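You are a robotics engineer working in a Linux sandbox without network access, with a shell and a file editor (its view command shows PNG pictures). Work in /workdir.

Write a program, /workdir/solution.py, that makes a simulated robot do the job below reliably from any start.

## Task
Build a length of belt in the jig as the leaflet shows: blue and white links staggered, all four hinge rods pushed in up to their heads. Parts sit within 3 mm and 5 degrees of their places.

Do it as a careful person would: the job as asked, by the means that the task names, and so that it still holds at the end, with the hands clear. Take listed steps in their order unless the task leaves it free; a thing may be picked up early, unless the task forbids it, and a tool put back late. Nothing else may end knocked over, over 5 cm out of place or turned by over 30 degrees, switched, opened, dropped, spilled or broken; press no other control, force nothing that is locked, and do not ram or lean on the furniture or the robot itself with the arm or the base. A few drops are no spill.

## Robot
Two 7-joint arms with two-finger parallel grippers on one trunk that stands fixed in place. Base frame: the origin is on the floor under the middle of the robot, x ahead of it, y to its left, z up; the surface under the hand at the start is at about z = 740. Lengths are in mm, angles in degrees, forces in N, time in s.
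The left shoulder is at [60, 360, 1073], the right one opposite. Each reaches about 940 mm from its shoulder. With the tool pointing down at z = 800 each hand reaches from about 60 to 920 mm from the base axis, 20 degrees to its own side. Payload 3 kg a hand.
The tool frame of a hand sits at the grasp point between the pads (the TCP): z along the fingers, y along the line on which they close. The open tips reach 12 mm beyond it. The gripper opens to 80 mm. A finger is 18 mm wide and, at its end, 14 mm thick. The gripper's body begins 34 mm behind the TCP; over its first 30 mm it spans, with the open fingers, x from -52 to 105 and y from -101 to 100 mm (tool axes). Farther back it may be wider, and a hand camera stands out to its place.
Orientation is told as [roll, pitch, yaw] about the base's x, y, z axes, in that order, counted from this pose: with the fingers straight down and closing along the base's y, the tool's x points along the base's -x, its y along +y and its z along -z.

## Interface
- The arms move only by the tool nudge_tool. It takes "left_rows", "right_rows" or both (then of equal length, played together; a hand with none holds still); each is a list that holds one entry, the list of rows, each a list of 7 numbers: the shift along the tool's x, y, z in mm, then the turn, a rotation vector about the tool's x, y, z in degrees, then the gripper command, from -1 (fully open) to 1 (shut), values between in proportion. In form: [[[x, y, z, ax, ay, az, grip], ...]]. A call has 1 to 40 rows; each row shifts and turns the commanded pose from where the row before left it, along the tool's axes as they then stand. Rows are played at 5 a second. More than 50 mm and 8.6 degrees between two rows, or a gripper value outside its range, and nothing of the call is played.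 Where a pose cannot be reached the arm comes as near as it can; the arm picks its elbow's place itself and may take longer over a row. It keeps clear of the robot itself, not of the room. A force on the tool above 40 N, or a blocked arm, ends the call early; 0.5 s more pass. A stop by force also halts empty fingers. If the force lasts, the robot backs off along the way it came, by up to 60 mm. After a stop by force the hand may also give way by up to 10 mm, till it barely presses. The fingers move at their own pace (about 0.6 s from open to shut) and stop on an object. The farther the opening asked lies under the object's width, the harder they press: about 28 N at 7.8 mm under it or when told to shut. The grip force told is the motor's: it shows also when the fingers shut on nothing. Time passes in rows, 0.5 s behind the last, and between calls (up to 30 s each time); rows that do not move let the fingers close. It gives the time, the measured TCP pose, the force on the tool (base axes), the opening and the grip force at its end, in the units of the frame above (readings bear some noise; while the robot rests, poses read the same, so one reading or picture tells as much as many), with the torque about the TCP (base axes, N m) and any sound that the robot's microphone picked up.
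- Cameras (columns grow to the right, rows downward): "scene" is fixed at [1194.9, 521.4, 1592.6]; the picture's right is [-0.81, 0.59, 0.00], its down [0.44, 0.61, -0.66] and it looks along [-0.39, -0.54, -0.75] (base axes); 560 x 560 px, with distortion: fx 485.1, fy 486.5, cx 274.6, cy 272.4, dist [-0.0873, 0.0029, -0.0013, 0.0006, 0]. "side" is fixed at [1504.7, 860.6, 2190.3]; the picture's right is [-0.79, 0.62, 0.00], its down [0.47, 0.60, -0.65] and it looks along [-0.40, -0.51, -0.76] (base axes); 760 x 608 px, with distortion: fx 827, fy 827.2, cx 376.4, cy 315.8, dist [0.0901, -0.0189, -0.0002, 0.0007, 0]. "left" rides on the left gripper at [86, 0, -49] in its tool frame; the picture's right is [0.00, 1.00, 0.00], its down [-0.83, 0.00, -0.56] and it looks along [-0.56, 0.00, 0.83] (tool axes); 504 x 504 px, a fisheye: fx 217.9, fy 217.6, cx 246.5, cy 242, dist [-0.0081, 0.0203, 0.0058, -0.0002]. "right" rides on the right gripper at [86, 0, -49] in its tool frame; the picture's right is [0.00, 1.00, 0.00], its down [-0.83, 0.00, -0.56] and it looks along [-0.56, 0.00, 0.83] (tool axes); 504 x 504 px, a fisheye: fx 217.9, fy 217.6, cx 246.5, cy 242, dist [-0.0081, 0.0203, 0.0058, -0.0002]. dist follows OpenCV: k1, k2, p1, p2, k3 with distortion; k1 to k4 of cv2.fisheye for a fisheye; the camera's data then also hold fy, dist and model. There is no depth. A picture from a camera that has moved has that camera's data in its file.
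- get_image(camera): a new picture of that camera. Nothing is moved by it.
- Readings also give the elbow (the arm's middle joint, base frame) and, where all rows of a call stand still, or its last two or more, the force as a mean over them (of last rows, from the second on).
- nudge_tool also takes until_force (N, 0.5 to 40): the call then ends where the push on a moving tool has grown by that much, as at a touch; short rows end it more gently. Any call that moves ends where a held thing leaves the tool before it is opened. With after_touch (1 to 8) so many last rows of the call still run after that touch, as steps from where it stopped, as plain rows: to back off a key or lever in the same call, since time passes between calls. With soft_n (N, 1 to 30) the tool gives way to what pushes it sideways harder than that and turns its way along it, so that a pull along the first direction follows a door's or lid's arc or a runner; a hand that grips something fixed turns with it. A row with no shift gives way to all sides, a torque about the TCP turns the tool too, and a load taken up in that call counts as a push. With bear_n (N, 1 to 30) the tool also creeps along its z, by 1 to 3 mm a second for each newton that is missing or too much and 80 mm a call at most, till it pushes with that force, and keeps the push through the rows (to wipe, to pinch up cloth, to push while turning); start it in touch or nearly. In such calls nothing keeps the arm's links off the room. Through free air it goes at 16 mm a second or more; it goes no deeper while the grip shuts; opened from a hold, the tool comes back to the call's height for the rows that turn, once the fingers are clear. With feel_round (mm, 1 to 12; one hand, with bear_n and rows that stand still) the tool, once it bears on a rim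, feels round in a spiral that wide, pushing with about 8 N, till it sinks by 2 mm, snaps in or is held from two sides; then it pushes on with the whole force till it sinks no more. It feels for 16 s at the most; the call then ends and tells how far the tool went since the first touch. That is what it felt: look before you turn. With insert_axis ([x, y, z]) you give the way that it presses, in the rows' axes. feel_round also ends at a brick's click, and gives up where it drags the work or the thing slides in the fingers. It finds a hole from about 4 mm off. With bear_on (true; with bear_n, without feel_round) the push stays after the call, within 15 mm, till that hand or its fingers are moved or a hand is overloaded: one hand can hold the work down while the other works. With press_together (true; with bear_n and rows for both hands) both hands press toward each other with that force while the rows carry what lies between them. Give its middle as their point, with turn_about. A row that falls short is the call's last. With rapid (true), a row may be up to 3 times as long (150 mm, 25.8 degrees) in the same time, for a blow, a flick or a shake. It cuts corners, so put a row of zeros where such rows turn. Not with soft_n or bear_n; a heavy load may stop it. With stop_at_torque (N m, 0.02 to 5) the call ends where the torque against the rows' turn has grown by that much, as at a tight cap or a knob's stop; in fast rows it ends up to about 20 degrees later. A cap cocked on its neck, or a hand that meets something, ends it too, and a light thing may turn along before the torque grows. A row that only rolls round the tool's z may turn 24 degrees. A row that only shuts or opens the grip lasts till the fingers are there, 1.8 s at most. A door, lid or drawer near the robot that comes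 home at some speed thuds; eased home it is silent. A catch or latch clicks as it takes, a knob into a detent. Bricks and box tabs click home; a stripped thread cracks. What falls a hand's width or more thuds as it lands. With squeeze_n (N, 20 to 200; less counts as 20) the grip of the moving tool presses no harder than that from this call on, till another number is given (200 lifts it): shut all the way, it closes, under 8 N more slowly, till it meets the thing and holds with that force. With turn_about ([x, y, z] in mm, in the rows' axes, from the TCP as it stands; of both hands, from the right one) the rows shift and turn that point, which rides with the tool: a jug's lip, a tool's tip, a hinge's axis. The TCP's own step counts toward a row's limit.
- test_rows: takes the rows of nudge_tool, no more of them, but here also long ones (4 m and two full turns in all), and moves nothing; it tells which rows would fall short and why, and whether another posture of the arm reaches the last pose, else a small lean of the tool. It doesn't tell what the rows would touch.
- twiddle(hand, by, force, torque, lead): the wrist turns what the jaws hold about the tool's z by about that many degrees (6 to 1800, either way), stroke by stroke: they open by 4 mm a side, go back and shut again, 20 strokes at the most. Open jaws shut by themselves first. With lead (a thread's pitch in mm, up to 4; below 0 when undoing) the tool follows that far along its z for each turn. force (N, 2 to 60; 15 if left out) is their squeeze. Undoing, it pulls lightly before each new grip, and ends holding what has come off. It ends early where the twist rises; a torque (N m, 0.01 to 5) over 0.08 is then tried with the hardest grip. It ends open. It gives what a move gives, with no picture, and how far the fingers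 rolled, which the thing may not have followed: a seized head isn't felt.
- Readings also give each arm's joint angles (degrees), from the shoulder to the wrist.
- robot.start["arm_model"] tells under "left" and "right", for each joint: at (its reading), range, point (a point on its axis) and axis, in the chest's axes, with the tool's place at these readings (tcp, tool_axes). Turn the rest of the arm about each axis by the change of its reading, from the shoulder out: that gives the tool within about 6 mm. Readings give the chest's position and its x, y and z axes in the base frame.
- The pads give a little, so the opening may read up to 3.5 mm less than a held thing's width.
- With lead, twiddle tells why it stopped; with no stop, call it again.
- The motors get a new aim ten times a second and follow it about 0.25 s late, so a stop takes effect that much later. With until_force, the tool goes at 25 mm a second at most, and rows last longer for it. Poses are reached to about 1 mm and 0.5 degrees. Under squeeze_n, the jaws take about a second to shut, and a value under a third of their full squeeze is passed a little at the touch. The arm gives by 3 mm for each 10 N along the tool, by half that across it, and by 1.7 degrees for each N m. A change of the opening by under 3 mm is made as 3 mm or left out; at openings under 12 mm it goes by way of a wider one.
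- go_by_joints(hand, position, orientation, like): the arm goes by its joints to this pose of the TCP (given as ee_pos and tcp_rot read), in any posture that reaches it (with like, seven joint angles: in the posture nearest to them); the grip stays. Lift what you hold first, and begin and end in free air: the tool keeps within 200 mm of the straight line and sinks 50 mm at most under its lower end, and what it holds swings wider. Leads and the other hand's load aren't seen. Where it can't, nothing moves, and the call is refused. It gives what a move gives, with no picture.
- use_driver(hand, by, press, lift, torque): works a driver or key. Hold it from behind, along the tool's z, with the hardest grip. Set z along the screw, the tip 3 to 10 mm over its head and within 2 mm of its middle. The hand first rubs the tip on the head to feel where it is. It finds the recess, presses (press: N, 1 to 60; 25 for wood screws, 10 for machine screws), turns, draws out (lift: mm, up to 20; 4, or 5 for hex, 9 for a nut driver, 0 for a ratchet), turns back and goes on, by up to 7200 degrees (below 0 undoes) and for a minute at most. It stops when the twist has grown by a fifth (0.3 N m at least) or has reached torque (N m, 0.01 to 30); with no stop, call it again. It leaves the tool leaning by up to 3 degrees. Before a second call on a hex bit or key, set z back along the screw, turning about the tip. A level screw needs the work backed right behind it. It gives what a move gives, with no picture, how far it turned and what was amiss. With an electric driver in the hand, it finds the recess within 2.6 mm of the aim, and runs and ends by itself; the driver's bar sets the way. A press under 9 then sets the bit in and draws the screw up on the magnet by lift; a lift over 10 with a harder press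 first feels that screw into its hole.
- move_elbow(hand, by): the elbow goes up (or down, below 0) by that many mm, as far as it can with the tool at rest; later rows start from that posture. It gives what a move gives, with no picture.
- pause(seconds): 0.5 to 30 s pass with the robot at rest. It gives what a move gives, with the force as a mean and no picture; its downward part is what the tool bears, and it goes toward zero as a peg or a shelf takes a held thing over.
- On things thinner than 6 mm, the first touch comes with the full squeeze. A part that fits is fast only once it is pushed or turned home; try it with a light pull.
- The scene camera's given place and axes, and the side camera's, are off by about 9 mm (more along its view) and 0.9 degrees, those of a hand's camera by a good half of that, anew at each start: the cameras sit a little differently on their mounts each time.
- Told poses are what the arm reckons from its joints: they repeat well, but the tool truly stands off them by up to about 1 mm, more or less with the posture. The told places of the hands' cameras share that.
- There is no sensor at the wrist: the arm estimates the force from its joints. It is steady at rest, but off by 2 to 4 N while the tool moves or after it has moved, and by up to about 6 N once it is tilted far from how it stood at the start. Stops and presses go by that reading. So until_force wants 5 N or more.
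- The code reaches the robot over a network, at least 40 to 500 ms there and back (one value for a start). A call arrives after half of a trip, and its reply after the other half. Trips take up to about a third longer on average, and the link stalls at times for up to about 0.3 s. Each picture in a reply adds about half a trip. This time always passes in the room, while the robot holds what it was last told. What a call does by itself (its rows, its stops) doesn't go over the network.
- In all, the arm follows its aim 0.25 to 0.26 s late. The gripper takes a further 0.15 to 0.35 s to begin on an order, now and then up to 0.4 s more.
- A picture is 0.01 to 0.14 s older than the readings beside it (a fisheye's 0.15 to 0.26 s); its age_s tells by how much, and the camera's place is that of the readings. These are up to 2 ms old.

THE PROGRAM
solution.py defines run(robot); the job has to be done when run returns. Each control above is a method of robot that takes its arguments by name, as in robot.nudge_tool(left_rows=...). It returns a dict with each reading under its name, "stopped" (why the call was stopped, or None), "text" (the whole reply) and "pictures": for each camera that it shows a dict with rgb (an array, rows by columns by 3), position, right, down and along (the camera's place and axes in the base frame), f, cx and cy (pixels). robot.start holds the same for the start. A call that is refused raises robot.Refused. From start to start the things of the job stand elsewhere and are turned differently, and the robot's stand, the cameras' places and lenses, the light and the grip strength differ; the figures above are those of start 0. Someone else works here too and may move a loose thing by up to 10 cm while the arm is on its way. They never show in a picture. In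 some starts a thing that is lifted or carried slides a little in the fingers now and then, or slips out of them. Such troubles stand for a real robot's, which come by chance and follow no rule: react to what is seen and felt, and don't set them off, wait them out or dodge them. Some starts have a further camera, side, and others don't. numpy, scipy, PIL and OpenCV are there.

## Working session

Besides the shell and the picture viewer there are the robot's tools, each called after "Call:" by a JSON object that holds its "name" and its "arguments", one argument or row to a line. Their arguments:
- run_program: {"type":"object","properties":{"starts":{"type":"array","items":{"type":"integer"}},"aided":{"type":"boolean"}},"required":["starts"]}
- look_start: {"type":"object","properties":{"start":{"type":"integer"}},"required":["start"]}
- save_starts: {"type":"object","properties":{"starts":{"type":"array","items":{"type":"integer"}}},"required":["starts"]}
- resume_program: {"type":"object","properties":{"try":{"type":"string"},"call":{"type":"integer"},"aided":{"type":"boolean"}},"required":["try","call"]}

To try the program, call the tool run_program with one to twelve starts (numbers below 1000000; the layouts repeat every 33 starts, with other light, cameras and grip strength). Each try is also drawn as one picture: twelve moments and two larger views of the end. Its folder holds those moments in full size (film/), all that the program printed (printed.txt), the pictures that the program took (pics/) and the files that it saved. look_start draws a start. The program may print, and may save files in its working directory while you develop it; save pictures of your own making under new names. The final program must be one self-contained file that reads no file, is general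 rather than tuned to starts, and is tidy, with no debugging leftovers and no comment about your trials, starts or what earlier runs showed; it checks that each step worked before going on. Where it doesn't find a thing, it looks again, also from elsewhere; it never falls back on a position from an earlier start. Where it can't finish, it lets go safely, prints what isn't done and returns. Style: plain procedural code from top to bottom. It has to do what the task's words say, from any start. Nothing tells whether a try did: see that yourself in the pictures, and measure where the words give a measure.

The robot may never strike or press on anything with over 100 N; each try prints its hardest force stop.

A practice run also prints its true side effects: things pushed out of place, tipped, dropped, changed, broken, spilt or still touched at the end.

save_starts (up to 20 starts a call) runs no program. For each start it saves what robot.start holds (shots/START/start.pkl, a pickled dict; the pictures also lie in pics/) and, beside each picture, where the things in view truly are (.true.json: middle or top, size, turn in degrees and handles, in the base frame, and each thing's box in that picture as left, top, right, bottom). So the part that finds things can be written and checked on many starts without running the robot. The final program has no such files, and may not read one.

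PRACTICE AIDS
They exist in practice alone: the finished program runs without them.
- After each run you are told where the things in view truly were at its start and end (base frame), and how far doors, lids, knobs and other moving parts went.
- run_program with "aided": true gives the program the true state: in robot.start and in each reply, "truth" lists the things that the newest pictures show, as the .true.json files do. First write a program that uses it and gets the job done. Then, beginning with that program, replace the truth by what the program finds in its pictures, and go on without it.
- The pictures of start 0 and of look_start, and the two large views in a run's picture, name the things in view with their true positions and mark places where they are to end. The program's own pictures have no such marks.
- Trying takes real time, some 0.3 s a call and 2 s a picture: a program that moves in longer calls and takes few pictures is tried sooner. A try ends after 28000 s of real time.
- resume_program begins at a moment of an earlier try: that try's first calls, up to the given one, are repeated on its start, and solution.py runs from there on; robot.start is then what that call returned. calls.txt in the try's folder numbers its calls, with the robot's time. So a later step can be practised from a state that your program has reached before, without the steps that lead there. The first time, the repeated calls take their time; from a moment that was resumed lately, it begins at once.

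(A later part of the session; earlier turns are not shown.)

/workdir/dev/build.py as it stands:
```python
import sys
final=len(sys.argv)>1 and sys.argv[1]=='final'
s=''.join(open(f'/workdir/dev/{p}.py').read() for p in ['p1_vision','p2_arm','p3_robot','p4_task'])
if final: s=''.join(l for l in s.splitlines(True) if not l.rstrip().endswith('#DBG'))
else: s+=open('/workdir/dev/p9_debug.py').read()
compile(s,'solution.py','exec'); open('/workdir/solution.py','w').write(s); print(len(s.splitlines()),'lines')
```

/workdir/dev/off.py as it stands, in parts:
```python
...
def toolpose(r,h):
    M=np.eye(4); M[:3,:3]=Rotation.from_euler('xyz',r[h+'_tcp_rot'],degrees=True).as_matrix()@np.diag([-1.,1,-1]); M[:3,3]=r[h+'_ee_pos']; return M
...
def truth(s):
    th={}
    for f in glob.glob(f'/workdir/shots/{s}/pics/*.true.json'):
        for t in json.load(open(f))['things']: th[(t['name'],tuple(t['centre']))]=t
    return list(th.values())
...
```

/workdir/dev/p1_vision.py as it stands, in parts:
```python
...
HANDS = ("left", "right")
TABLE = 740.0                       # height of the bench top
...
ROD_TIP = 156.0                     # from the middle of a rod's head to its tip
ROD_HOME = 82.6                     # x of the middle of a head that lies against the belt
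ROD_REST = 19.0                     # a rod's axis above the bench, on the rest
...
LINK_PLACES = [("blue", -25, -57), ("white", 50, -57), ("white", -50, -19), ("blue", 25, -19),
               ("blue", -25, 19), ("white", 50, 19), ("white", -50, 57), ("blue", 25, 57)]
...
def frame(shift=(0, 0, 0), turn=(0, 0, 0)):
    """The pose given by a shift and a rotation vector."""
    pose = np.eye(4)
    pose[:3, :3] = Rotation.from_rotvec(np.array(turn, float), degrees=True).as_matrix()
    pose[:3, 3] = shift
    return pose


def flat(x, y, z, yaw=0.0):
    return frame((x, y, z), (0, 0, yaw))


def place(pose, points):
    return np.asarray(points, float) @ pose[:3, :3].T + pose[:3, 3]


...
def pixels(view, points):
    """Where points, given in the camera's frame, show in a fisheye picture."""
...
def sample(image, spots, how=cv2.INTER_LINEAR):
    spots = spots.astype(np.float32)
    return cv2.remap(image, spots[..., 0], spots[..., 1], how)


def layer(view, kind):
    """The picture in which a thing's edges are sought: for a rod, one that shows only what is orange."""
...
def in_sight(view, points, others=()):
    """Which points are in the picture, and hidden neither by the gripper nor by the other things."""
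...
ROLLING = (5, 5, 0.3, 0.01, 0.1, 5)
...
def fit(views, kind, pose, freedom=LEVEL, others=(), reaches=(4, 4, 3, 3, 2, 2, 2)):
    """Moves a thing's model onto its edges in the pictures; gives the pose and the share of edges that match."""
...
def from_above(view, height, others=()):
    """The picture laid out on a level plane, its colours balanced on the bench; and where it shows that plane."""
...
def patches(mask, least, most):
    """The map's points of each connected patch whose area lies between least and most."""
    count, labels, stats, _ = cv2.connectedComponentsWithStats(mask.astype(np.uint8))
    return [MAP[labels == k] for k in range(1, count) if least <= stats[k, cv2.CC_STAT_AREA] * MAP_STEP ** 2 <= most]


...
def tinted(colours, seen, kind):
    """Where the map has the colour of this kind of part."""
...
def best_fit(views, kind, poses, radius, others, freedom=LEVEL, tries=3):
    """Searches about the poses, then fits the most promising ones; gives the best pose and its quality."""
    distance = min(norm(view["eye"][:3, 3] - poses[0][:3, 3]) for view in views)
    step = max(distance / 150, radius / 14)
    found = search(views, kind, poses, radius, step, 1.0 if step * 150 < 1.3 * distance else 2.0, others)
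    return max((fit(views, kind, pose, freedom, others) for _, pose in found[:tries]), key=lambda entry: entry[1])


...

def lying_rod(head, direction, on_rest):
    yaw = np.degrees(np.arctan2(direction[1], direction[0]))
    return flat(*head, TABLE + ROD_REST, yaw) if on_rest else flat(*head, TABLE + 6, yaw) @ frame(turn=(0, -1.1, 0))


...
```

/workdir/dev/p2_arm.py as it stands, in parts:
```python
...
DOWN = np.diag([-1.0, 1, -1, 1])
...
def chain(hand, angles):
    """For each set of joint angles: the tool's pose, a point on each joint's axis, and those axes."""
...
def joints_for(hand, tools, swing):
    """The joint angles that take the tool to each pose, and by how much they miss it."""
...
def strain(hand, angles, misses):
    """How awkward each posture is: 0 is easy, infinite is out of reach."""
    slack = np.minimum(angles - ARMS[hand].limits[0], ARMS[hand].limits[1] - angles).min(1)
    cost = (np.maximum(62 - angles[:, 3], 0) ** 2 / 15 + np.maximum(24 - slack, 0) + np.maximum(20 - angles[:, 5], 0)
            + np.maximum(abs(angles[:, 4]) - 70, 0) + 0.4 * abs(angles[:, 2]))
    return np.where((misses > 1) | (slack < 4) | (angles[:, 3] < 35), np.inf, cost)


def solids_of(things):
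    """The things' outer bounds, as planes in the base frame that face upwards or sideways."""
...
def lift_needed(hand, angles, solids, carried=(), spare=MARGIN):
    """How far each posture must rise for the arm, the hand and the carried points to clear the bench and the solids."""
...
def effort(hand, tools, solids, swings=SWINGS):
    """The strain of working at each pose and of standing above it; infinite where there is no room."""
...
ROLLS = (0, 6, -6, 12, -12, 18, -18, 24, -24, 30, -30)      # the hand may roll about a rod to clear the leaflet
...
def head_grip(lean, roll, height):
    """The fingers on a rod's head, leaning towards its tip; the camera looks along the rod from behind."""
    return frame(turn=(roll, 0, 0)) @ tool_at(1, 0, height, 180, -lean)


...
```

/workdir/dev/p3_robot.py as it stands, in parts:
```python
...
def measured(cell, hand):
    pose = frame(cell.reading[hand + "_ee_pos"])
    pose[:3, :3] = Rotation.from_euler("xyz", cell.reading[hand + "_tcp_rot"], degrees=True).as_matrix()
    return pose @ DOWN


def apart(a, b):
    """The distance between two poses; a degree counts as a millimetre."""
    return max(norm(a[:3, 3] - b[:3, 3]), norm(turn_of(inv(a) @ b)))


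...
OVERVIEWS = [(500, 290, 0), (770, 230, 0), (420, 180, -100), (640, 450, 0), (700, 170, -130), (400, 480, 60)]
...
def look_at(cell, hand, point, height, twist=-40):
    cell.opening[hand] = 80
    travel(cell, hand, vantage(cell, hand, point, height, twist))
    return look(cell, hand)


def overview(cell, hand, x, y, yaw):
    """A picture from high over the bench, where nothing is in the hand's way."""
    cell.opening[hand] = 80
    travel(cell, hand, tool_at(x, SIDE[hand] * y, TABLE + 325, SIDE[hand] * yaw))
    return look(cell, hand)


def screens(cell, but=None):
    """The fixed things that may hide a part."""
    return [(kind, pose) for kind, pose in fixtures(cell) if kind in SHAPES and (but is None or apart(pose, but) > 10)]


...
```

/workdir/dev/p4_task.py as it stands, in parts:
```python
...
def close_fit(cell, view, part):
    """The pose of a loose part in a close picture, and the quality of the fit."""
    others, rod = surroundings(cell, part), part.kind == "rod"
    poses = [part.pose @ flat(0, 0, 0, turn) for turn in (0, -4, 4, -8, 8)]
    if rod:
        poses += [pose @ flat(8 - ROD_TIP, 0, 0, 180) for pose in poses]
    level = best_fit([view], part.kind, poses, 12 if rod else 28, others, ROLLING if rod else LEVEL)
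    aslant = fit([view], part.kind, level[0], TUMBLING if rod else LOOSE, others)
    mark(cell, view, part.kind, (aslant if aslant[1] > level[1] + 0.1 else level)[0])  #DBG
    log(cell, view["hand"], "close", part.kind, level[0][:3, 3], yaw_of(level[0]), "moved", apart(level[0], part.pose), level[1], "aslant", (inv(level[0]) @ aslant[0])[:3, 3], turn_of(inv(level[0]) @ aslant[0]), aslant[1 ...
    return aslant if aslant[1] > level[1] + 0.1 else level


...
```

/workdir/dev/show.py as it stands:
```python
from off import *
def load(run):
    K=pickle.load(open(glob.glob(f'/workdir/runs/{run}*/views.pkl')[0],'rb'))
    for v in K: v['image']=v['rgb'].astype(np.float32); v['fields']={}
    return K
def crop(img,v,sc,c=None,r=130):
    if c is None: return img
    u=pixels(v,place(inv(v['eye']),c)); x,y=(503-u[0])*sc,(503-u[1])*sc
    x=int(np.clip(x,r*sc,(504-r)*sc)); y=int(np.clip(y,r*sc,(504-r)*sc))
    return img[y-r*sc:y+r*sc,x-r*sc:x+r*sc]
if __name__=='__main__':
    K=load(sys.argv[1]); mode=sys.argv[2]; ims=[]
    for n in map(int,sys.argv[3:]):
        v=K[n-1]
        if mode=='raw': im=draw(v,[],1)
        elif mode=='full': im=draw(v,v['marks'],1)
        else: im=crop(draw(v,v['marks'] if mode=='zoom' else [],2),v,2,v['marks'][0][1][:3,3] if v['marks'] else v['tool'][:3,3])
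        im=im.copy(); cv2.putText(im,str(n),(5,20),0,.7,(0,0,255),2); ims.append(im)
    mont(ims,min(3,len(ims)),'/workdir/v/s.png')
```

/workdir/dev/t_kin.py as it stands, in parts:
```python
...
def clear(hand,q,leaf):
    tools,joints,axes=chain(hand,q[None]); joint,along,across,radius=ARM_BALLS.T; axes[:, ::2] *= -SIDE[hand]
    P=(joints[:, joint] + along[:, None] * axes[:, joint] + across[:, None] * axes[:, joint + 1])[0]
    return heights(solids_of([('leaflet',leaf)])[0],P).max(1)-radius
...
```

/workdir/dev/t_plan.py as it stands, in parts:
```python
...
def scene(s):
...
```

View /workdir/v/s.png

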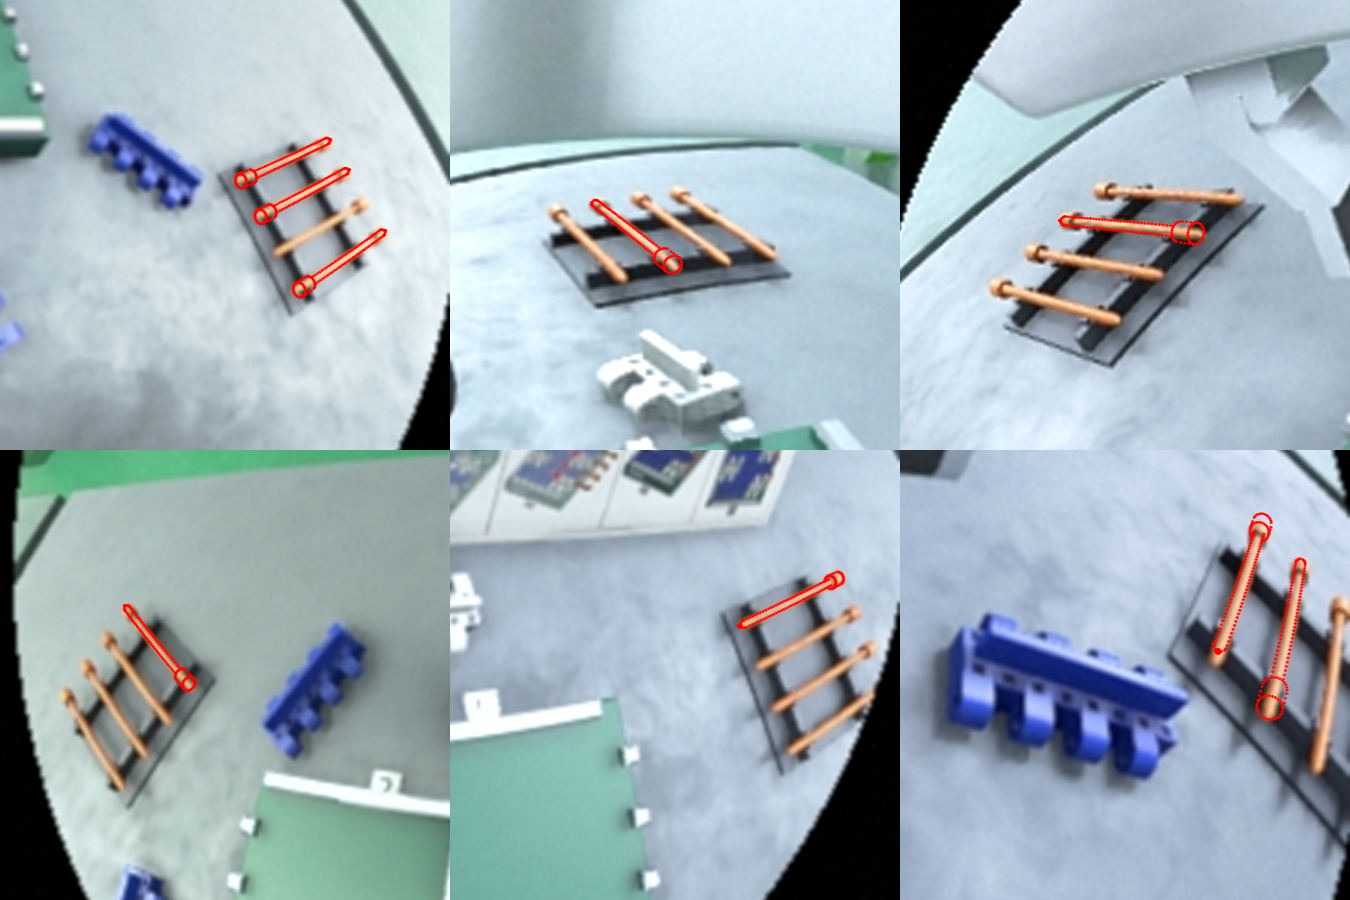

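```bash
cd /workdir/dev; python3 - <<'E'
s=open('p1_vision.py').read()
i=s.index("def lying_rod")
s=s[:i]+'''def lying_rod(head, direction, height):
    """A rod that lies level on the rest, or else with its head and its tip on the bench."""
    pose = flat(*head, TABLE + height, np.degrees(np.arctan2(direction[1], direction[0])))
    return pose if height == ROD_REST else pose @ frame(turn=(0, -1.1, 0))


def find_rods(view, others):
    """The rods on the rest or on the bench, each with the quality of its fit."""
    found, eye = [], view["eye"][:3, 3]
    for points in patches(tinted(*from_above(view, TABLE + ROD_REST, others), "rod"), 500, 3500):
        middle = points.mean(0)
        direction = np.linalg.svd(points - middle, full_matrices=False)[2][0]
        lengths = (points - middle) @ direction
        if (lengths < lengths.min() + 22).sum() > (lengths > lengths.max() - 22).sum():
            direction, lengths = -direction, -lengths
        if 125 < np.ptp(lengths) < 190:
            sight, fits = middle + (lengths.max() - 10) * direction - eye[:2], []
            for height, likelihood in ((ROD_REST, 1), (6, 0.85)):
                head = eye[:2] + sight * (eye[2] - TABLE - height) / (eye[2] - TABLE - ROD_REST)
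                pose, quality = best_fit([view], "rod", [lying_rod(head, direction, height)], 10, others, ROLLING)
                fits.append((pose, likelihood * quality))
            found.append(max(fits, key=lambda entry: entry[1]))
    return [(pose, quality) for pose, quality in found
            if quality > 0.45 and in_sight(view, place(pose, [(12, 0, 0), (-ROD_TIP - 4, 0, 0)]), others).all()]
'''
open('p1_vision.py','w').write(s)
s=open('p4_task.py').read()
s=s.replace("aslant[1] > level[1] + 0.1","level[1] < min(0.55, aslant[1] - 0.1)")
open('p4_task.py','w').write(s)
E
cat > t_x.py <<'E'
from show import *
np.set_printoptions(precision=1,suppress=True,linewidth=200)
for p in ('p2_arm','p3_robot','p4_task'): exec(open(p+'.py').read())
log=lambda *a:None; mark=log
for run in ('010_start52','010_start49','010_start40','010_start60','010_start67','010_start68','010_start41','010_start36'):
    K=load(run); s=int(run[9:])%33; T=[flat(*t['centre'],t['yaw'])@flat(74,0,0) for t in truth(s) if t['name']=='hinge rod']
    cell=SimpleNamespace(jig=K[-1]['jig'],leaflet=K[-1]['leaflet'],laid=[],gaps={},rests=[],loose=[]); out=[]
    M={v['hand']:inv(v['tool'])@v['eye'] for v in K}
    for i in range(10):
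        v=K[i]; v['eye']=v['tool']@M[v['hand']]; f=find_rods(v,screens(cell))
        if f: out.append(f'{i}:'+','.join(f'{min(apart(p,t) for t in T):.0f}({q:.2f})' for p,q in f))
    print(run,' '.join(out))
    for i,v in enumerate(K):
        if v['marks'] and v['marks'][0][0]=='rod' and v['marks'][0][1][2,3]<765 and run in('010_start41','010_start49'):
            p0=v['marks'][0][1]; p,q=close_fit(cell,v,SimpleNamespace(kind='rod',pose=p0)); print('    close',i,round(min(apart(p0,t) for t in T),1),round(min(apart(p,t) for t in T),1),round(q,2),end='')
E
python3 t_x.py; python3 build.py
```

```text
010_start52 1:2(0.72),1(0.83),3(0.71),3(0.75) 3:2(0.60),3(0.65),3(0.65) 6:180(0.47),180(0.45) 7:180(0.64),180(0.66) 9:178(0.52),178(0.45)
010_start49 0:2(0.69),1(0.62),2(0.58),2(0.66) 2:2(0.85),1(0.77),2(0.81),2(0.84) 8:178(0.71),179(0.73),179(0.69),179(0.72)
    close 51 0.5 0.5 0.85    close 52 1.1 1.1 0.78    close 53 0.8 0.8 0.88    close 54 1.1 1.1 0.88    close 55 1.3 1.1 0.84    close 56 1.6 1.6 0.83    close 57 1.6 1.6 0.89    close 58 2.1 2.2 0.79010_start40 0:1(0.90),1(0.85),1(0.84),1(0.87) 2:1(0.91),2(0.90),1(0.92),1(0.91) 4:180(0.63),180(0.66) 8:180(0.68) 9:180(0.66),180(0.62)
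010_start60 0:179(0.66),180(0.62),179(0.62),180(0.52) 1:2(0.86),2(0.87),2(0.86),1(0.90) 3:2(0.87),2(0.87),2(0.87),1(0.89) 5:180(0.70) 7:180(0.68),180(0.60)
010_start67 1:2(0.60),1(0.65),2(0.58),3(0.69) 2:180(0.63),180(0.64) 3:2(0.81),1(0.85),2(0.86),2(0.87) 5:179(0.65),180(0.63),179(0.67),180(0.60) 7:179(0.52),179(0.54)
010_start68 0:0(0.82),1(0.88),1(0.85),1(0.79) 2:1(0.90),1(0.89),1(0.90),1(0.91) 4:3(0.74),180(0.71),180(0.69),180(0.72) 8:180(0.65),180(0.64),180(0.65),180(0.68) 9:1(0.76),0(0.75)
010_start41 0:3(0.56),1(0.60),3(0.63),2(0.58) 2:1(0.63),2(0.66),2(0.65),2(0.65) 9:180(0.55)
    close 42 1.1 1.0 0.77    close 47 0.7 0.6 0.78    close 52 0.6 0.7 0.79    close 57 13.7 178.6 0.35    close 58 0.7 0.7 0.76010_start36 0:1(0.69),1(0.80),1(0.67),1(0.69) 2:1(0.90),0(0.89),0(0.87),1(0.79) 3:179(0.72) 4:179(0.57) 8:179(0.71),179(0.67),180(0.56),180(0.46)
1496 lines
```

```bash
cd /workdir/dev; python3 - <<'E'
s=open('p1_vision.py').read()
i=s.index("def find_rods")
s=s[:i]+'''def orange_across(view, point, direction):
    """How much orange the picture shows on a strip across a rod: twice as much at its head as at its tip."""
    strip = [[(x, y, 0) for y in range(-14, 15)] for x in range(-4, 5)]
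    spots = pixels(view, place(inv(view["eye"]) @ lying_rod(point, direction, ROD_REST), strip))
    return sample(layer(view, "rod"), spots).sum()


def find_rods(view, others):
    """The rods on the rest or on the bench, each with the quality of its fit."""
    found, eye = [], view["eye"][:3, 3]
    for points in patches(tinted(*from_above(view, TABLE + ROD_REST, others), "rod"), 500, 3500):
        middle = points.mean(0)
        direction = np.linalg.svd(points - middle, full_matrices=False)[2][0]
        if 125 < np.ptp(points @ direction) < 190:
            ends = [(middle + (((points - middle) @ way).max() - 13) * way, way) for way in (direction, -direction)]
            end, direction = max(ends, key=lambda entry: orange_across(view, *entry))
            fits = []
            for height, likelihood in ((ROD_REST, 1), (6, 0.85)):
                head = eye[:2] + (end - eye[:2]) * (eye[2] - TABLE - height) / (eye[2] - TABLE - ROD_REST)
                pose, quality = best_fit([view], "rod", [lying_rod(head, direction, height)], 12, others, ROLLING)
                fits.append((pose, likelihood * quality))
            found.append(max(fits, key=lambda entry: entry[1]))
    return [(pose, quality) for pose, quality in found
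            if quality > 0.45 and in_sight(view, place(pose, [(12, 0, 0), (-ROD_TIP - 4, 0, 0)]), others).all()]
'''
open('p1_vision.py','w').write(s)
E
python3 t_x.py | grep -o "010.*"; python3 build.py
```

```text
010_start52 1:2(0.74),1(0.83),3(0.72),3(0.77) 3:3(0.59),3(0.67),3(0.59) 6:2(0.53) 7:5(0.68),4(0.67) 9:2(0.65),2(0.50)
010_start49 0:2(0.69),1(0.59),2(0.58),2(0.66) 2:2(0.86),1(0.77),2(0.80),2(0.84) 8:2(0.69),2(0.74),2(0.76),4(0.77)
010_start40 0:1(0.89),1(0.84),1(0.84),1(0.87) 2:1(0.91),2(0.91),1(0.92),1(0.90) 4:2(0.78),3(0.77) 8:3(0.76) 9:1(0.73),9(0.61)
010_start60 0:18(0.53),4(0.72),22(0.56),28(0.59) 1:2(0.86),2(0.87),2(0.87),1(0.91) 3:2(0.89),2(0.89),2(0.88),1(0.87) 5:0(0.73) 7:4(0.71),4(0.70)
010_start67 1:2(0.67),1(0.65),2(0.59),3(0.70) 2:1(0.78),1(0.79) 3:2(0.80),1(0.86),2(0.85),2(0.85) 5:1(0.77),1(0.78),1(0.72),1(0.78) 7:0(0.61),1(0.61)
010_start68 0:0(0.81),1(0.88),1(0.85),1(0.84) 2:1(0.90),1(0.89),1(0.90),1(0.91) 4:3(0.74),2(0.73),2(0.75),2(0.72) 8:0(0.71),1(0.73),2(0.78),2(0.76) 9:1(0.75),0(0.77)
010_start41 0:1(0.50),1(0.59),0(0.60),2(0.57) 2:1(0.61),2(0.65),2(0.63),2(0.61) 9:2(0.59)
010_start36 0:1(0.82),1(0.79),1(0.67),1(0.68) 2:1(0.91),0(0.90),0(0.87),1(0.79) 3:26(0.59) 4:2(0.79) 8:2(0.71),2(0.74),3(0.66),0(0.65)
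1502 lines
```

```bash
cd /workdir/dev; cat > t_mock.py <<'E'
from t_plan import *
for p in ('p3_robot','p4_task'): exec(open(p+'.py').read())
np.set_printoptions(precision=0,suppress=True,linewidth=220)
LOGS=[]
def log(cell,hand,*a): LOGS.append(a)
def mark(*a): pass
def keep(*a): pass
class Mock:
    class Refused(Exception): pass
    def __init__(s,n):
        s.start=pickle.load(open(f'/workdir/shots/{n}/start.pkl','rb')); s.r={k:v for k,v in s.start.items() if k!='pictures'}; s.r.update(stopped=None,text='')
        s.T={h:toolpose(s.r,h) for h in HANDS}; s.held=0; s.n=0; s.worst=(-99,); s.bad=[]; s.cell=None; s.t=0
    def set(s,h,T,q):
        s.T[h]=T; s.r=dict(s.r); s.r[h+'_ee_pos']=list(T[:3,3]); s.r[h+'_tcp_rot']=list(Rotation.from_matrix((T@DOWN)[:3,:3]).as_euler('xyz',degrees=True)); s.r[h+'_joint angles']=list(q); return s.r
    def check(s,h,Q,what):
        l=lift_needed(h,Q,s.hard,spare=0).max()-5
        if l>s.worst[0]: s.worst=(round(l,1),what,s.T[h][:3,3].round())
    def nudge_tool(s,**k):
        h='left' if 'left_rows' in k else 'right'; T=s.T[h]; Ts=[]
        for r in k[h+'_rows'][0]:
            assert norm(r[:3])<=50 and norm(r[3:6])<=8.6; T=T@frame(r[:3],r[3:6]); Ts.append(T)
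        q,m=joints_for(h,np.array(Ts),s.r[h+'_joint angles'][2]); s.check(h,q,'rows'); s.t+=.7+.2*len(Ts)
        if m.max()>2: s.bad.append(('rows miss',round(m.max()),T[:3,3].round()))
        s.set(h,T,q[-1]); s.r[h+'_opening']=max((1-r[6])*40,s.held); return s.r
    def go_by_joints(s,hand,position,orientation,like):
        T=frame(position); T[:3,:3]=Rotation.from_euler('xyz',orientation,degrees=True).as_matrix(); T=T@DOWN; s.n+=1
        e=apart(chain(hand,np.array([like]))[0][0],T); q0=np.array(s.r[hand+'_joint angles']); s.t+=1.3+abs(q0-like).max()/45
        if e>2: s.bad.append(('go miss',round(e),np.round(position)))
        s.check(hand,np.linspace(q0,like,30),'go'); return s.set(hand,T,like)
def look(cell,hand): return {'tool':measured(cell,hand),'hand':hand}
def close_fit(cell,view,part):
    cell.robot.held=11 if part.kind=='rod' else 5.3; return part.pose,1
def see_in_hand(*a): return True
def jig_in(cell,*a): return cell.jig
def seated(*a): return True
def measure_rod(cell,hand,y): cell.gaps[y]=-1; return True
lg=let_go
def let_go(cell,hand,o): cell.robot.held=0; lg(cell,hand,o)
pr=push_rod
def push_rod(cell,*a): cell.robot.held=0; pr(cell,*a)
def get_bearings(cell):
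    for h in HANDS:
        for o in OVERVIEWS[:2]: overview(cell,h,*o)
    cell.jig,cell.leaflet=jig,leaf
    [look_at(cell, hand, cell.jig[:3, 3], 150, twist) for hand in HANDS[::-1] for twist in (60, -40, -140)]
    cell.loose=[SimpleNamespace(kind=k,pose=p,score=1,misses=0) for k,p in links+rods]; cell.rests=[('rest',p) for k,p in rods]
    if s%8==0:
        for h in HANDS:
            for o in OVERVIEWS[2:]: overview(cell,h,*o)
    return True
for s in map(int,sys.argv[1:]):
    t0=time.time(); jig,leaf,links,rods=scene(s); R=Mock(s); R.hard=solids_of([('leaflet',leaf),('jig',jig)]); LOGS.clear(); run(R)
    tr=[l for l in LOGS if l[0]=='travel']
    print(s,'travels',len(tr),'strides',R.n,'sim',round(R.t),'worst',R.worst,'maxrows',max(l[4] for l in tr),'bad',R.bad[:4],f'{time.time()-t0:.0f}s',flush=True)
E
export OMP_NUM_THREADS=1; (timeout 570 python3 t_mock.py 0 2 7 8 16 18 24 26 30 10 20 > /tmp/a.txt 2>&1 &  timeout 570 python3 t_mock.py 1 3 9 15 17 19 23 25 27 31 > /tmp/b.txt 2>&1; wait); cat /tmp/a.txt /tmp/b.txt | cut -c1-330
```

```text
0 travels 63 strides 99 sim 659 worst (np.float64(-12.3), 'rows', array([ 796., -143.,  770.])) maxrows 33 bad [] 24s
2 travels 49 strides 76 sim 557 worst (np.float64(-7.7), 'go', array([560., 200., 814.])) maxrows 30 bad [] 20s
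7 travels 53 strides 85 sim 588 worst (np.float64(17.2), 'go', array([425., 244., 851.])) maxrows 29 bad [] 25s
8 travels 57 strides 86 sim 588 worst (np.float64(-24.8), 'rows', array([ 646., -153.,  768.])) maxrows 32 bad [] 14s
16 travels 59 strides 99 sim 634 worst (np.float64(107.2), 'rows', array([625., 240., 781.])) maxrows 43 bad [('rows miss', 25, array([626., 280., 792.]))] 18s
18 travels 51 strides 88 sim 581 worst (np.float64(-10.7), 'rows', array([ 772., -213.,  769.])) maxrows 30 bad [] 20s
24 travels 59 strides 84 sim 602 worst (np.float64(-20.5), 'rows', array([ 808., -202.,  783.])) maxrows 29 bad [] 17s
26 travels 49 strides 71 sim 548 worst (np.float64(-24.8), 'rows', array([720., 170., 768.])) maxrows 27 bad [] 16s
30 travels 48 strides 68 sim 543 worst (np.float64(-8.7), 'go', array([701., -11., 871.])) maxrows 27 bad [] 15s
10 travels 46 strides 70 sim 529 worst (np.float64(-0.9), 'go', array([ 715., -255.,  832.])) maxrows 30 bad [] 14s
20 travels 48 strides 69 sim 541 worst (np.float64(-22.9), 'rows', array([770., 255., 767.])) maxrows 29 bad [] 20s
1 travels 46 strides 68 sim 531 worst (np.float64(-10.6), 'rows', array([ 701., -135.,  782.])) maxrows 27 bad [] 21s
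3 travels 49 strides 79 sim 571 worst (np.float64(-3.7), 'rows', array([532., -33., 790.])) maxrows 27 bad [('rows miss', 24, array([612., 150., 855.]))] 21s
9 travels 49 strides 75 sim 558 worst (np.float64(0.8), 'rows', array([588., 290., 781.])) maxrows 31 bad [] 17s
15 travels 48 strides 74 sim 537 worst (np.float64(6.9), 'go', array([767., 242., 834.])) maxrows 30 bad [] 17s
17 travels 51 strides 74 sim 573 worst (np.float64(-12.3), 'rows', array([ 793., -143.,  770.])) maxrows 31 bad [] 20s
19 travels 52 strides 77 sim 583 worst (np.float64(1.8), 'go', array([ 824., -462.,  801.])) maxrows 33 bad [] 16s
23 travels 51 strides 76 sim 566 worst (np.float64(-16.7), 'rows', array([ 468., -397.,  771.])) maxrows 32 bad [] 19s
25 travels 51 strides 76 sim 572 worst (np.float64(-8.0), 'rows', array([ 532., -120.,  768.])) maxrows 34 bad [] 22s
27 travels 46 strides 68 sim 540 worst (np.float64(-5.6), 'rows', array([877.,  54., 774.])) maxrows 32 bad [] 14s
31 travels 49 strides 70 sim 548 worst (np.float64(-14.3), 'rows', array([ 556., -160.,  768.])) maxrows 31 bad [] 17s
```

```bash
cd /workdir/dev; python3 - <<'E'
s=open('t_mock.py').read()
s=s.replace("        if l>s.worst[0]:","        if l>0 and V: print('   !!',what,round(l),h,'from',s.T[h][:3,3],Q[0],'->',chain(h,Q)[0][-1][:3,3],Q[-1],'\\n      ',[x for x in LOGS if x[0].startswith('PLAN')][-1:],[x for x in LOGS if x[0]=='travel'][-1])\n        if l>s.worst[0]:")
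s=s.replace("        if m.max()>2: s.bad","        if m.max()>2 and V: print('   miss',m,q[0],q[-1],[x for x in LOGS if x[0].startswith('PLAN')][-1:],LOGS[-1])\n        if m.max()>2: s.bad").replace("LOGS=[]","LOGS=[]; V=len(sys.argv)<7")
open('t_mock.py','w').write(s)
E
python3 t_mock.py 7 16 15 3 2>&1 | sed -e 's/np.float64//g' -e 's/array//g' | cut -c1-420
```

```text
   !! go 13 left from [448. 237. 851.] [ 18.   3.   0. 155.  -0.  22. -49.] -> [425. 244. 851.] [ 18.   0.   0. 159.  -0.  21. -47.] 
       [('PLAN', 6, 'white', ([380., 259., 740.]), 'cost', (76.64742700965954), ([  0.,   0., -20.]), (0.0), 'to', ([555., 178., 740.]))] ('travel', ([380., 259., 813.]), (-61.0), 'rows', 18, 'top', (851.1202677233074), 'swing', 0, 'lift', 0)
   !! go 17 left from [425. 244. 851.] [ 18.   0.   0. 159.  -0.  21. -47.] -> [402. 252. 837.] [ 18.   0.   0. 163.  -0.  17. -45.] 
       [('PLAN', 6, 'white', ([380., 259., 740.]), 'cost', (76.64742700965954), ([  0.,   0., -20.]), (0.0), 'to', ([555., 178., 740.]))] ('travel', ([380., 259., 813.]), (-61.0), 'rows', 18, 'top', (851.1202677233074), 'swing', 0, 'lift', 0)
7 travels 53 strides 85 sim 588 worst ((17.2), 'go', ([425., 244., 851.])) maxrows 29 bad [] 26s
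   miss [ 0.  0.  0. 25. 11.  4.  0.  0.  0.] [  14.   20.    0.  134.   52.    3. -129.] [ -2.  34.   0. 129. -55. -11. -38.] [('PLAN ROD', 76, ([869., 448., 759.]), (39.000528711429105), np.int64(0), ([ 12.,  19., 178.]))] ('  stride', 16, 18, 18, ([0., 0., 0.]), ([0., 0., 0., 0., 0., 0., 0.]), '')
   !! rows 107 left from [625. 240. 781.] [  7.  35.   0. 132. -26. -12. -59.] -> [625. 126. 781.] [ 27.  37.   0. 126.  21.  -8. -87.] 
       [('PLAN ROD', 76, ([869., 448., 759.]), (39.000528711429105), np.int64(0), ([ 12.,  19., 178.]))] ('travel', ([626., 280., 781.]), (-90.17633351361383), 'rows', 19, 'top', (897.0609645909673), 'swing', 0, 'lift', (11.391698985488233))
   !! rows 107 left from [625. 126. 781.] [ 27.  37.   0. 126.  21.  -8. -87.] -> [625. 126. 781.] [ 27.  37.   0. 126.  21.  -8. -87.] 
       [('PLAN ROD', 76, ([869., 448., 759.]), (39.000528711429105), np.int64(0), ([ 12.,  19., 178.]))] ('travel', ([626., 280., 781.]), (-90.17633351361383), 'rows', 19, 'top', (897.0609645909673), 'swing', 0, 'lift', (11.391698985488233))
   !! rows 102 left from [625. 126. 781.] [ 25.  37.   0. 126.  16.  -9. -84.] -> [625. 151. 781.] [ 21.  36.   0. 128.   5. -10. -76.] 
       [('PLAN ROD', 76, ([869., 448., 759.]), (39.000528711429105), np.int64(0), ([ 12.,  19., 178.]))] ('travel', ([626., 280., 781.]), (-90.17633351361383), 'rows', 19, 'top', (897.0609645909673), 'swing', 0, 'lift', (11.391698985488233))
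   !! rows 90 left from [625. 151. 781.] [ 22.  34.   0. 129.   7.  -9. -77.] -> [625. 151. 898.] [ 20.  19.   0. 133.  -4.   3. -68.] 
       [('PLAN ROD', 76, ([869., 448., 759.]), (39.000528711429105), np.int64(0), ([ 12.,  19., 178.]))] ('travel', ([627., 155., 786.]), (-90.17633351361383), 'rows', 5, 'top', (899.6875194532703), 'swing', 0, 'lift', (0.1559594037421448))
16 travels 59 strides 99 sim 634 worst ((107.2), 'rows', ([625., 240., 781.])) maxrows 43 bad [('rows miss', 25, ([626., 280., 792.]))] 19s
   !! go 7 left from [767. 242. 834.] [ 10.  46.   0.  85.   0.  49. -71.] -> [755. 222. 838.] [ 11.  44.   0.  88.   0.  48. -70.] 
       [('PLAN', 6, 'white', ([826., 306., 740.]), 'cost', (16.76075943182523), ([0., 0., 0.]), (0.0), 'to', ([644.,  28., 770.]))] ('travel', ([644.,  28., 834.]), (-90.45968981730817), 'rows', 17, 'top', (843.1788974406519), 'swing', 0, 'lift', 0)
   !! rows 4 right from [ 660. -239.  781.] [  16.   36.    0.  118.   62.   10. -136.] -> [ 661. -125.  781.] [  26.   40.    0.  114.   50.    6. -115.] 
       [('PLAN ROD', 76, ([ 408., -414.,  759.]), (51.1141212286539), np.int64(18), ([ 22.,  -0., 179.]))] ('travel', ([ 659., -279.,  781.]), (89.54031018269181), 'rows', 13, 'top', (792.7945483770886), 'swing', 0, 'lift', (10.82352032782262))
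   !! rows 4 right from [ 661. -125.  781.] [  25.   40.    0.  114.   51.    7. -116.] -> [ 660. -150.  781.] [  24.   39.    0.  115.   54.    7. -121.] 
       [('PLAN ROD', 76, ([ 408., -414.,  759.]), (51.1141212286539), np.int64(18), ([ 22.,  -0., 179.]))] ('travel', ([ 659., -279.,  781.]), (89.54031018269181), 'rows', 13, 'top', (792.7945483770886), 'swing', 0, 'lift', (10.82352032782262))
15 travels 48 strides 74 sim 537 worst ((6.9), 'go', ([767., 242., 834.])) maxrows 30 bad [] 17s
   miss [ 0.  0.  3.  6. 16. 24.  0.] [ 12.  36.   0. 128. -45. -13. -35.] [  28.   25.    0.  127.   69.    2. -134.] [('PLAN ROD', 38, ([847., 379., 759.]), (32.31589177421924), np.int64(0), ([ 22.,  19., 176.]))] ('travel', ([613., 154., 786.]), (-90.4660231635977), 'rows', 13, 'top', (925.9670776358794), 'swing', 0, 'lift', (0.15595896031425127))
3 travels 49 strides 79 sim 571 worst ((-3.7), 'rows', ([532., -33., 790.])) maxrows 27 bad [('rows miss', 24, ([612., 150., 855.]))] 21s
```

```bash
cd /workdir/dev; cat > t_x.py <<'E'
from t_plan import *
np.set_printoptions(precision=0,suppress=True,linewidth=220)
def clear(hand,q,sol):
    lo=np.array([lift_needed(hand,q,sol,spare=s-5).max() for s in (0,10,20,30,45,60)]); return (0,10,20,30,45,60)[(lo<2.5).sum()-1] if lo[0]<2.5 else -1
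for s,y in ((16,76),(3,38),(3,76),(15,76),(9,76),(18,76),(10,76),(27,76),(30,76)):
    jig,leaf,links,rods=scene(s); fixed=[('jig',jig),('leaflet',leaf)]+[('rest',p) for k,p in rods]+[(k,jig@flat(x,y,0)) for k,x,y in LINK_PLACES]
    sol=solids_of(fixed); hinge=jig@flat(ROD_HOME,y,7); R=[]
    for hand in HANDS:
      for lean in (-12,-6,2,8,14,20,26,32):
        tk=[effort(hand,[p@head_grip(lean,0,4)],sol)[0] for k,p in rods]
        if min(tk)==np.inf: continue
        for roll in ROLLS:
          for sw in (0,25,-25,50,-50):
            T=np.array([hinge@flat(x,0,0)@head_grip(lean,roll,4) for x in (170,130,90,55,20)]); q,m=joints_for(hand,T,sw); st=strain(hand,q,m).max()
            if st<np.inf:
                c=clear(hand,q,sol)
                if c>=10: R.append((st+abs(roll)+abs(lean-14)+max(45-c,0),hand[0],lean,roll,sw,'clear',c,'j5',q[[0,-1],4],'j6',q[[0,-1],5],'take',np.array(tk)))
    print(s,y,jig[:2,3],(inv(jig)@leaf)[:2,3])
    for r in sorted(R,key=lambda r:r[0])[:5]: print('   ',round(r[0]),*r[1:])
E
python3 t_x.py
```

```text
16 76 [702.  22.] [-24. 181.]
    6 l 8 0 0 clear 45 j5 [18. 16.] j6 [27. 28.] take [inf  7.  0.  0.]
    6 l 14 6 0 clear 45 j5 [25. 27.] j6 [37. 36.] take [inf 10.  0.  0.]
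    12 l 2 0 0 clear 45 j5 [4. 4.] j6 [26. 30.] take [inf  5.  0.  0.]
    12 l 8 6 0 clear 60 j5 [15. 16.] j6 [35. 37.] take [inf  7.  0.  0.]
    12 l 14 12 0 clear 60 j5 [21. 25.] j6 [45. 45.] take [inf 10.  0.  0.]
3 38 [650.  21.] [ 12. 182.]
    0 l 14 0 0 clear 60 j5 [31. 31.] j6 [27. 26.] take [inf inf  7.  0.]
    6 l 8 0 0 clear 60 j5 [19. 17.] j6 [25. 26.] take [inf inf  1.  0.]
    6 l 14 6 0 clear 60 j5 [26. 27.] j6 [36. 35.] take [inf inf  7.  0.]
    6 l 20 0 0 clear 60 j5 [41. 43.] j6 [31. 28.] take [inf inf 29.  0.]
    8 l 14 -6 0 clear 60 j5 [41. 36.] j6 [20. 18.] take [inf inf  7.  0.]
3 76 [650.  21.] [ 12. 182.]
    0 l 14 0 0 clear 60 j5 [36. 35.] j6 [24. 23.] take [inf inf  7.  0.]
    6 l 8 0 0 clear 60 j5 [22. 19.] j6 [22. 22.] take [inf inf  1.  0.]
    6 l 14 6 0 clear 60 j5 [28. 31.] j6 [32. 31.] take [inf inf  7.  0.]
    6 l 20 0 0 clear 45 j5 [46. 49.] j6 [28. 25.] take [inf inf 29.  0.]
    10 l 14 0 -25 clear 45 j5 [55. 57.] j6 [33. 32.] take [inf inf  7.  0.]
15 76 [587. -21.] [-66. 166.]
    32 r 14 18 0 clear 60 j5 [64. 50.] j6 [11.  6.] take [8. 3. 0. 0.]
    39 r 14 18 -25 clear 60 j5 [81. 76.] j6 [23. 19.] take [8. 3. 0. 0.]
    41 r 8 18 0 clear 60 j5 [47.  8.] j6 [5. 4.] take [15.  9.  4.  2.]
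    41 r 8 18 -25 clear 60 j5 [74. 63.] j6 [17. 15.] take [15.  9.  4.  2.]
    47 r 2 18 25 clear 60 j5 [-66. -63.] j6 [13. 20.] take [26. 19. 10.  7.]
9 76 [668.  73.] [ 32. 194.]
    0 l 14 0 0 clear 45 j5 [33. 34.] j6 [26. 24.] take [inf  2.  0.  0.]
    6 l 8 0 0 clear 60 j5 [21. 20.] j6 [23. 23.] take [14.  0.  0.  0.]
    6 l 14 6 0 clear 60 j5 [26. 30.] j6 [34. 32.] take [inf  2.  0.  0.]
    6 l 20 0 0 clear 45 j5 [42. 47.] j6 [30. 26.] take [inf 19.  0.  0.]
    10 l 14 0 -25 clear 45 j5 [53. 56.] j6 [35. 33.] take [inf  2.  0.  0.]
18 76 [661. -82.] [ 33. 226.]
    0 l 14 0 0 clear 60 j5 [35. 29.] j6 [23. 25.] take [inf  0.  0.  0.]
    6 l 8 0 0 clear 60 j5 [20. 15.] j6 [23. 27.] take [inf  0.  0.  0.]
    6 l 14 6 0 clear 60 j5 [30. 28.] j6 [32. 33.] take [inf  0.  0.  0.]
    6 l 20 0 0 clear 60 j5 [48. 44.] j6 [26. 25.] take [inf  0.  0.  0.]
    10 l 14 0 -25 clear 60 j5 [56. 54.] j6 [33. 34.] take [inf  0.  0.  0.]
10 76 [633.  18.] [ 81. 145.]
    41 r 14 24 0 clear 60 j5 [68. 44.] j6 [8. 3.] take [0. 0. 0. 0.]
    43 r -6 18 0 clear 60 j5 [-35. -31.] j6 [15. 24.] take [11.  9.  6.  3.]
    44 r 20 24 0 clear 60 j5 [77. 68.] j6 [15.  8.] take [0. 0. 0. 0.]
    48 r -6 18 25 clear 60 j5 [-64. -59.] j6 [27. 35.] take [11.  9.  6.  3.]
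    50 r 14 24 -25 clear 60 j5 [86. 78.] j6 [22. 17.] take [0. 0. 0. 0.]
27 76 [741. 128.] [ -0. 214.]
    24 r 14 18 0 clear 60 j5 [21.  9.] j6 [24. 33.] take [0. 0. 0. 0.]
    27 r 20 18 0 clear 60 j5 [35. 21.] j6 [25. 31.] take [0. 0. 0. 0.]
    29 r 14 24 0 clear 60 j5 [25.  5.] j6 [15. 23.] take [0. 0. 0. 0.]
    33 r 20 24 0 clear 60 j5 [43. 21.] j6 [18. 21.] take [0. 0. 0. 0.]
    33 r 26 18 0 clear 60 j5 [46. 33.] j6 [28. 30.] take [0. 0. 0. 0.]
30 76 [689. -13.] [130. 120.]
    48 r 14 30 0 clear 60 j5 [74. 53.] j6 [9. 2.] take [0. 0. 0. 0.]
    53 r 20 30 0 clear 60 j5 [79. 73.] j6 [16.  8.] take [0. 0. 0. 0.]
    60 r 26 30 0 clear 60 j5 [82. 82.] j6 [23. 15.] take [0. 0. 0. 0.]
    62 r 14 30 -25 clear 60 j5 [92. 83.] j6 [22. 16.] take [0. 0. 0. 0.]
    71 r 20 30 -25 clear 60 j5 [95. 92.] j6 [29. 22.] take [0. 0. 0. 0.]
```

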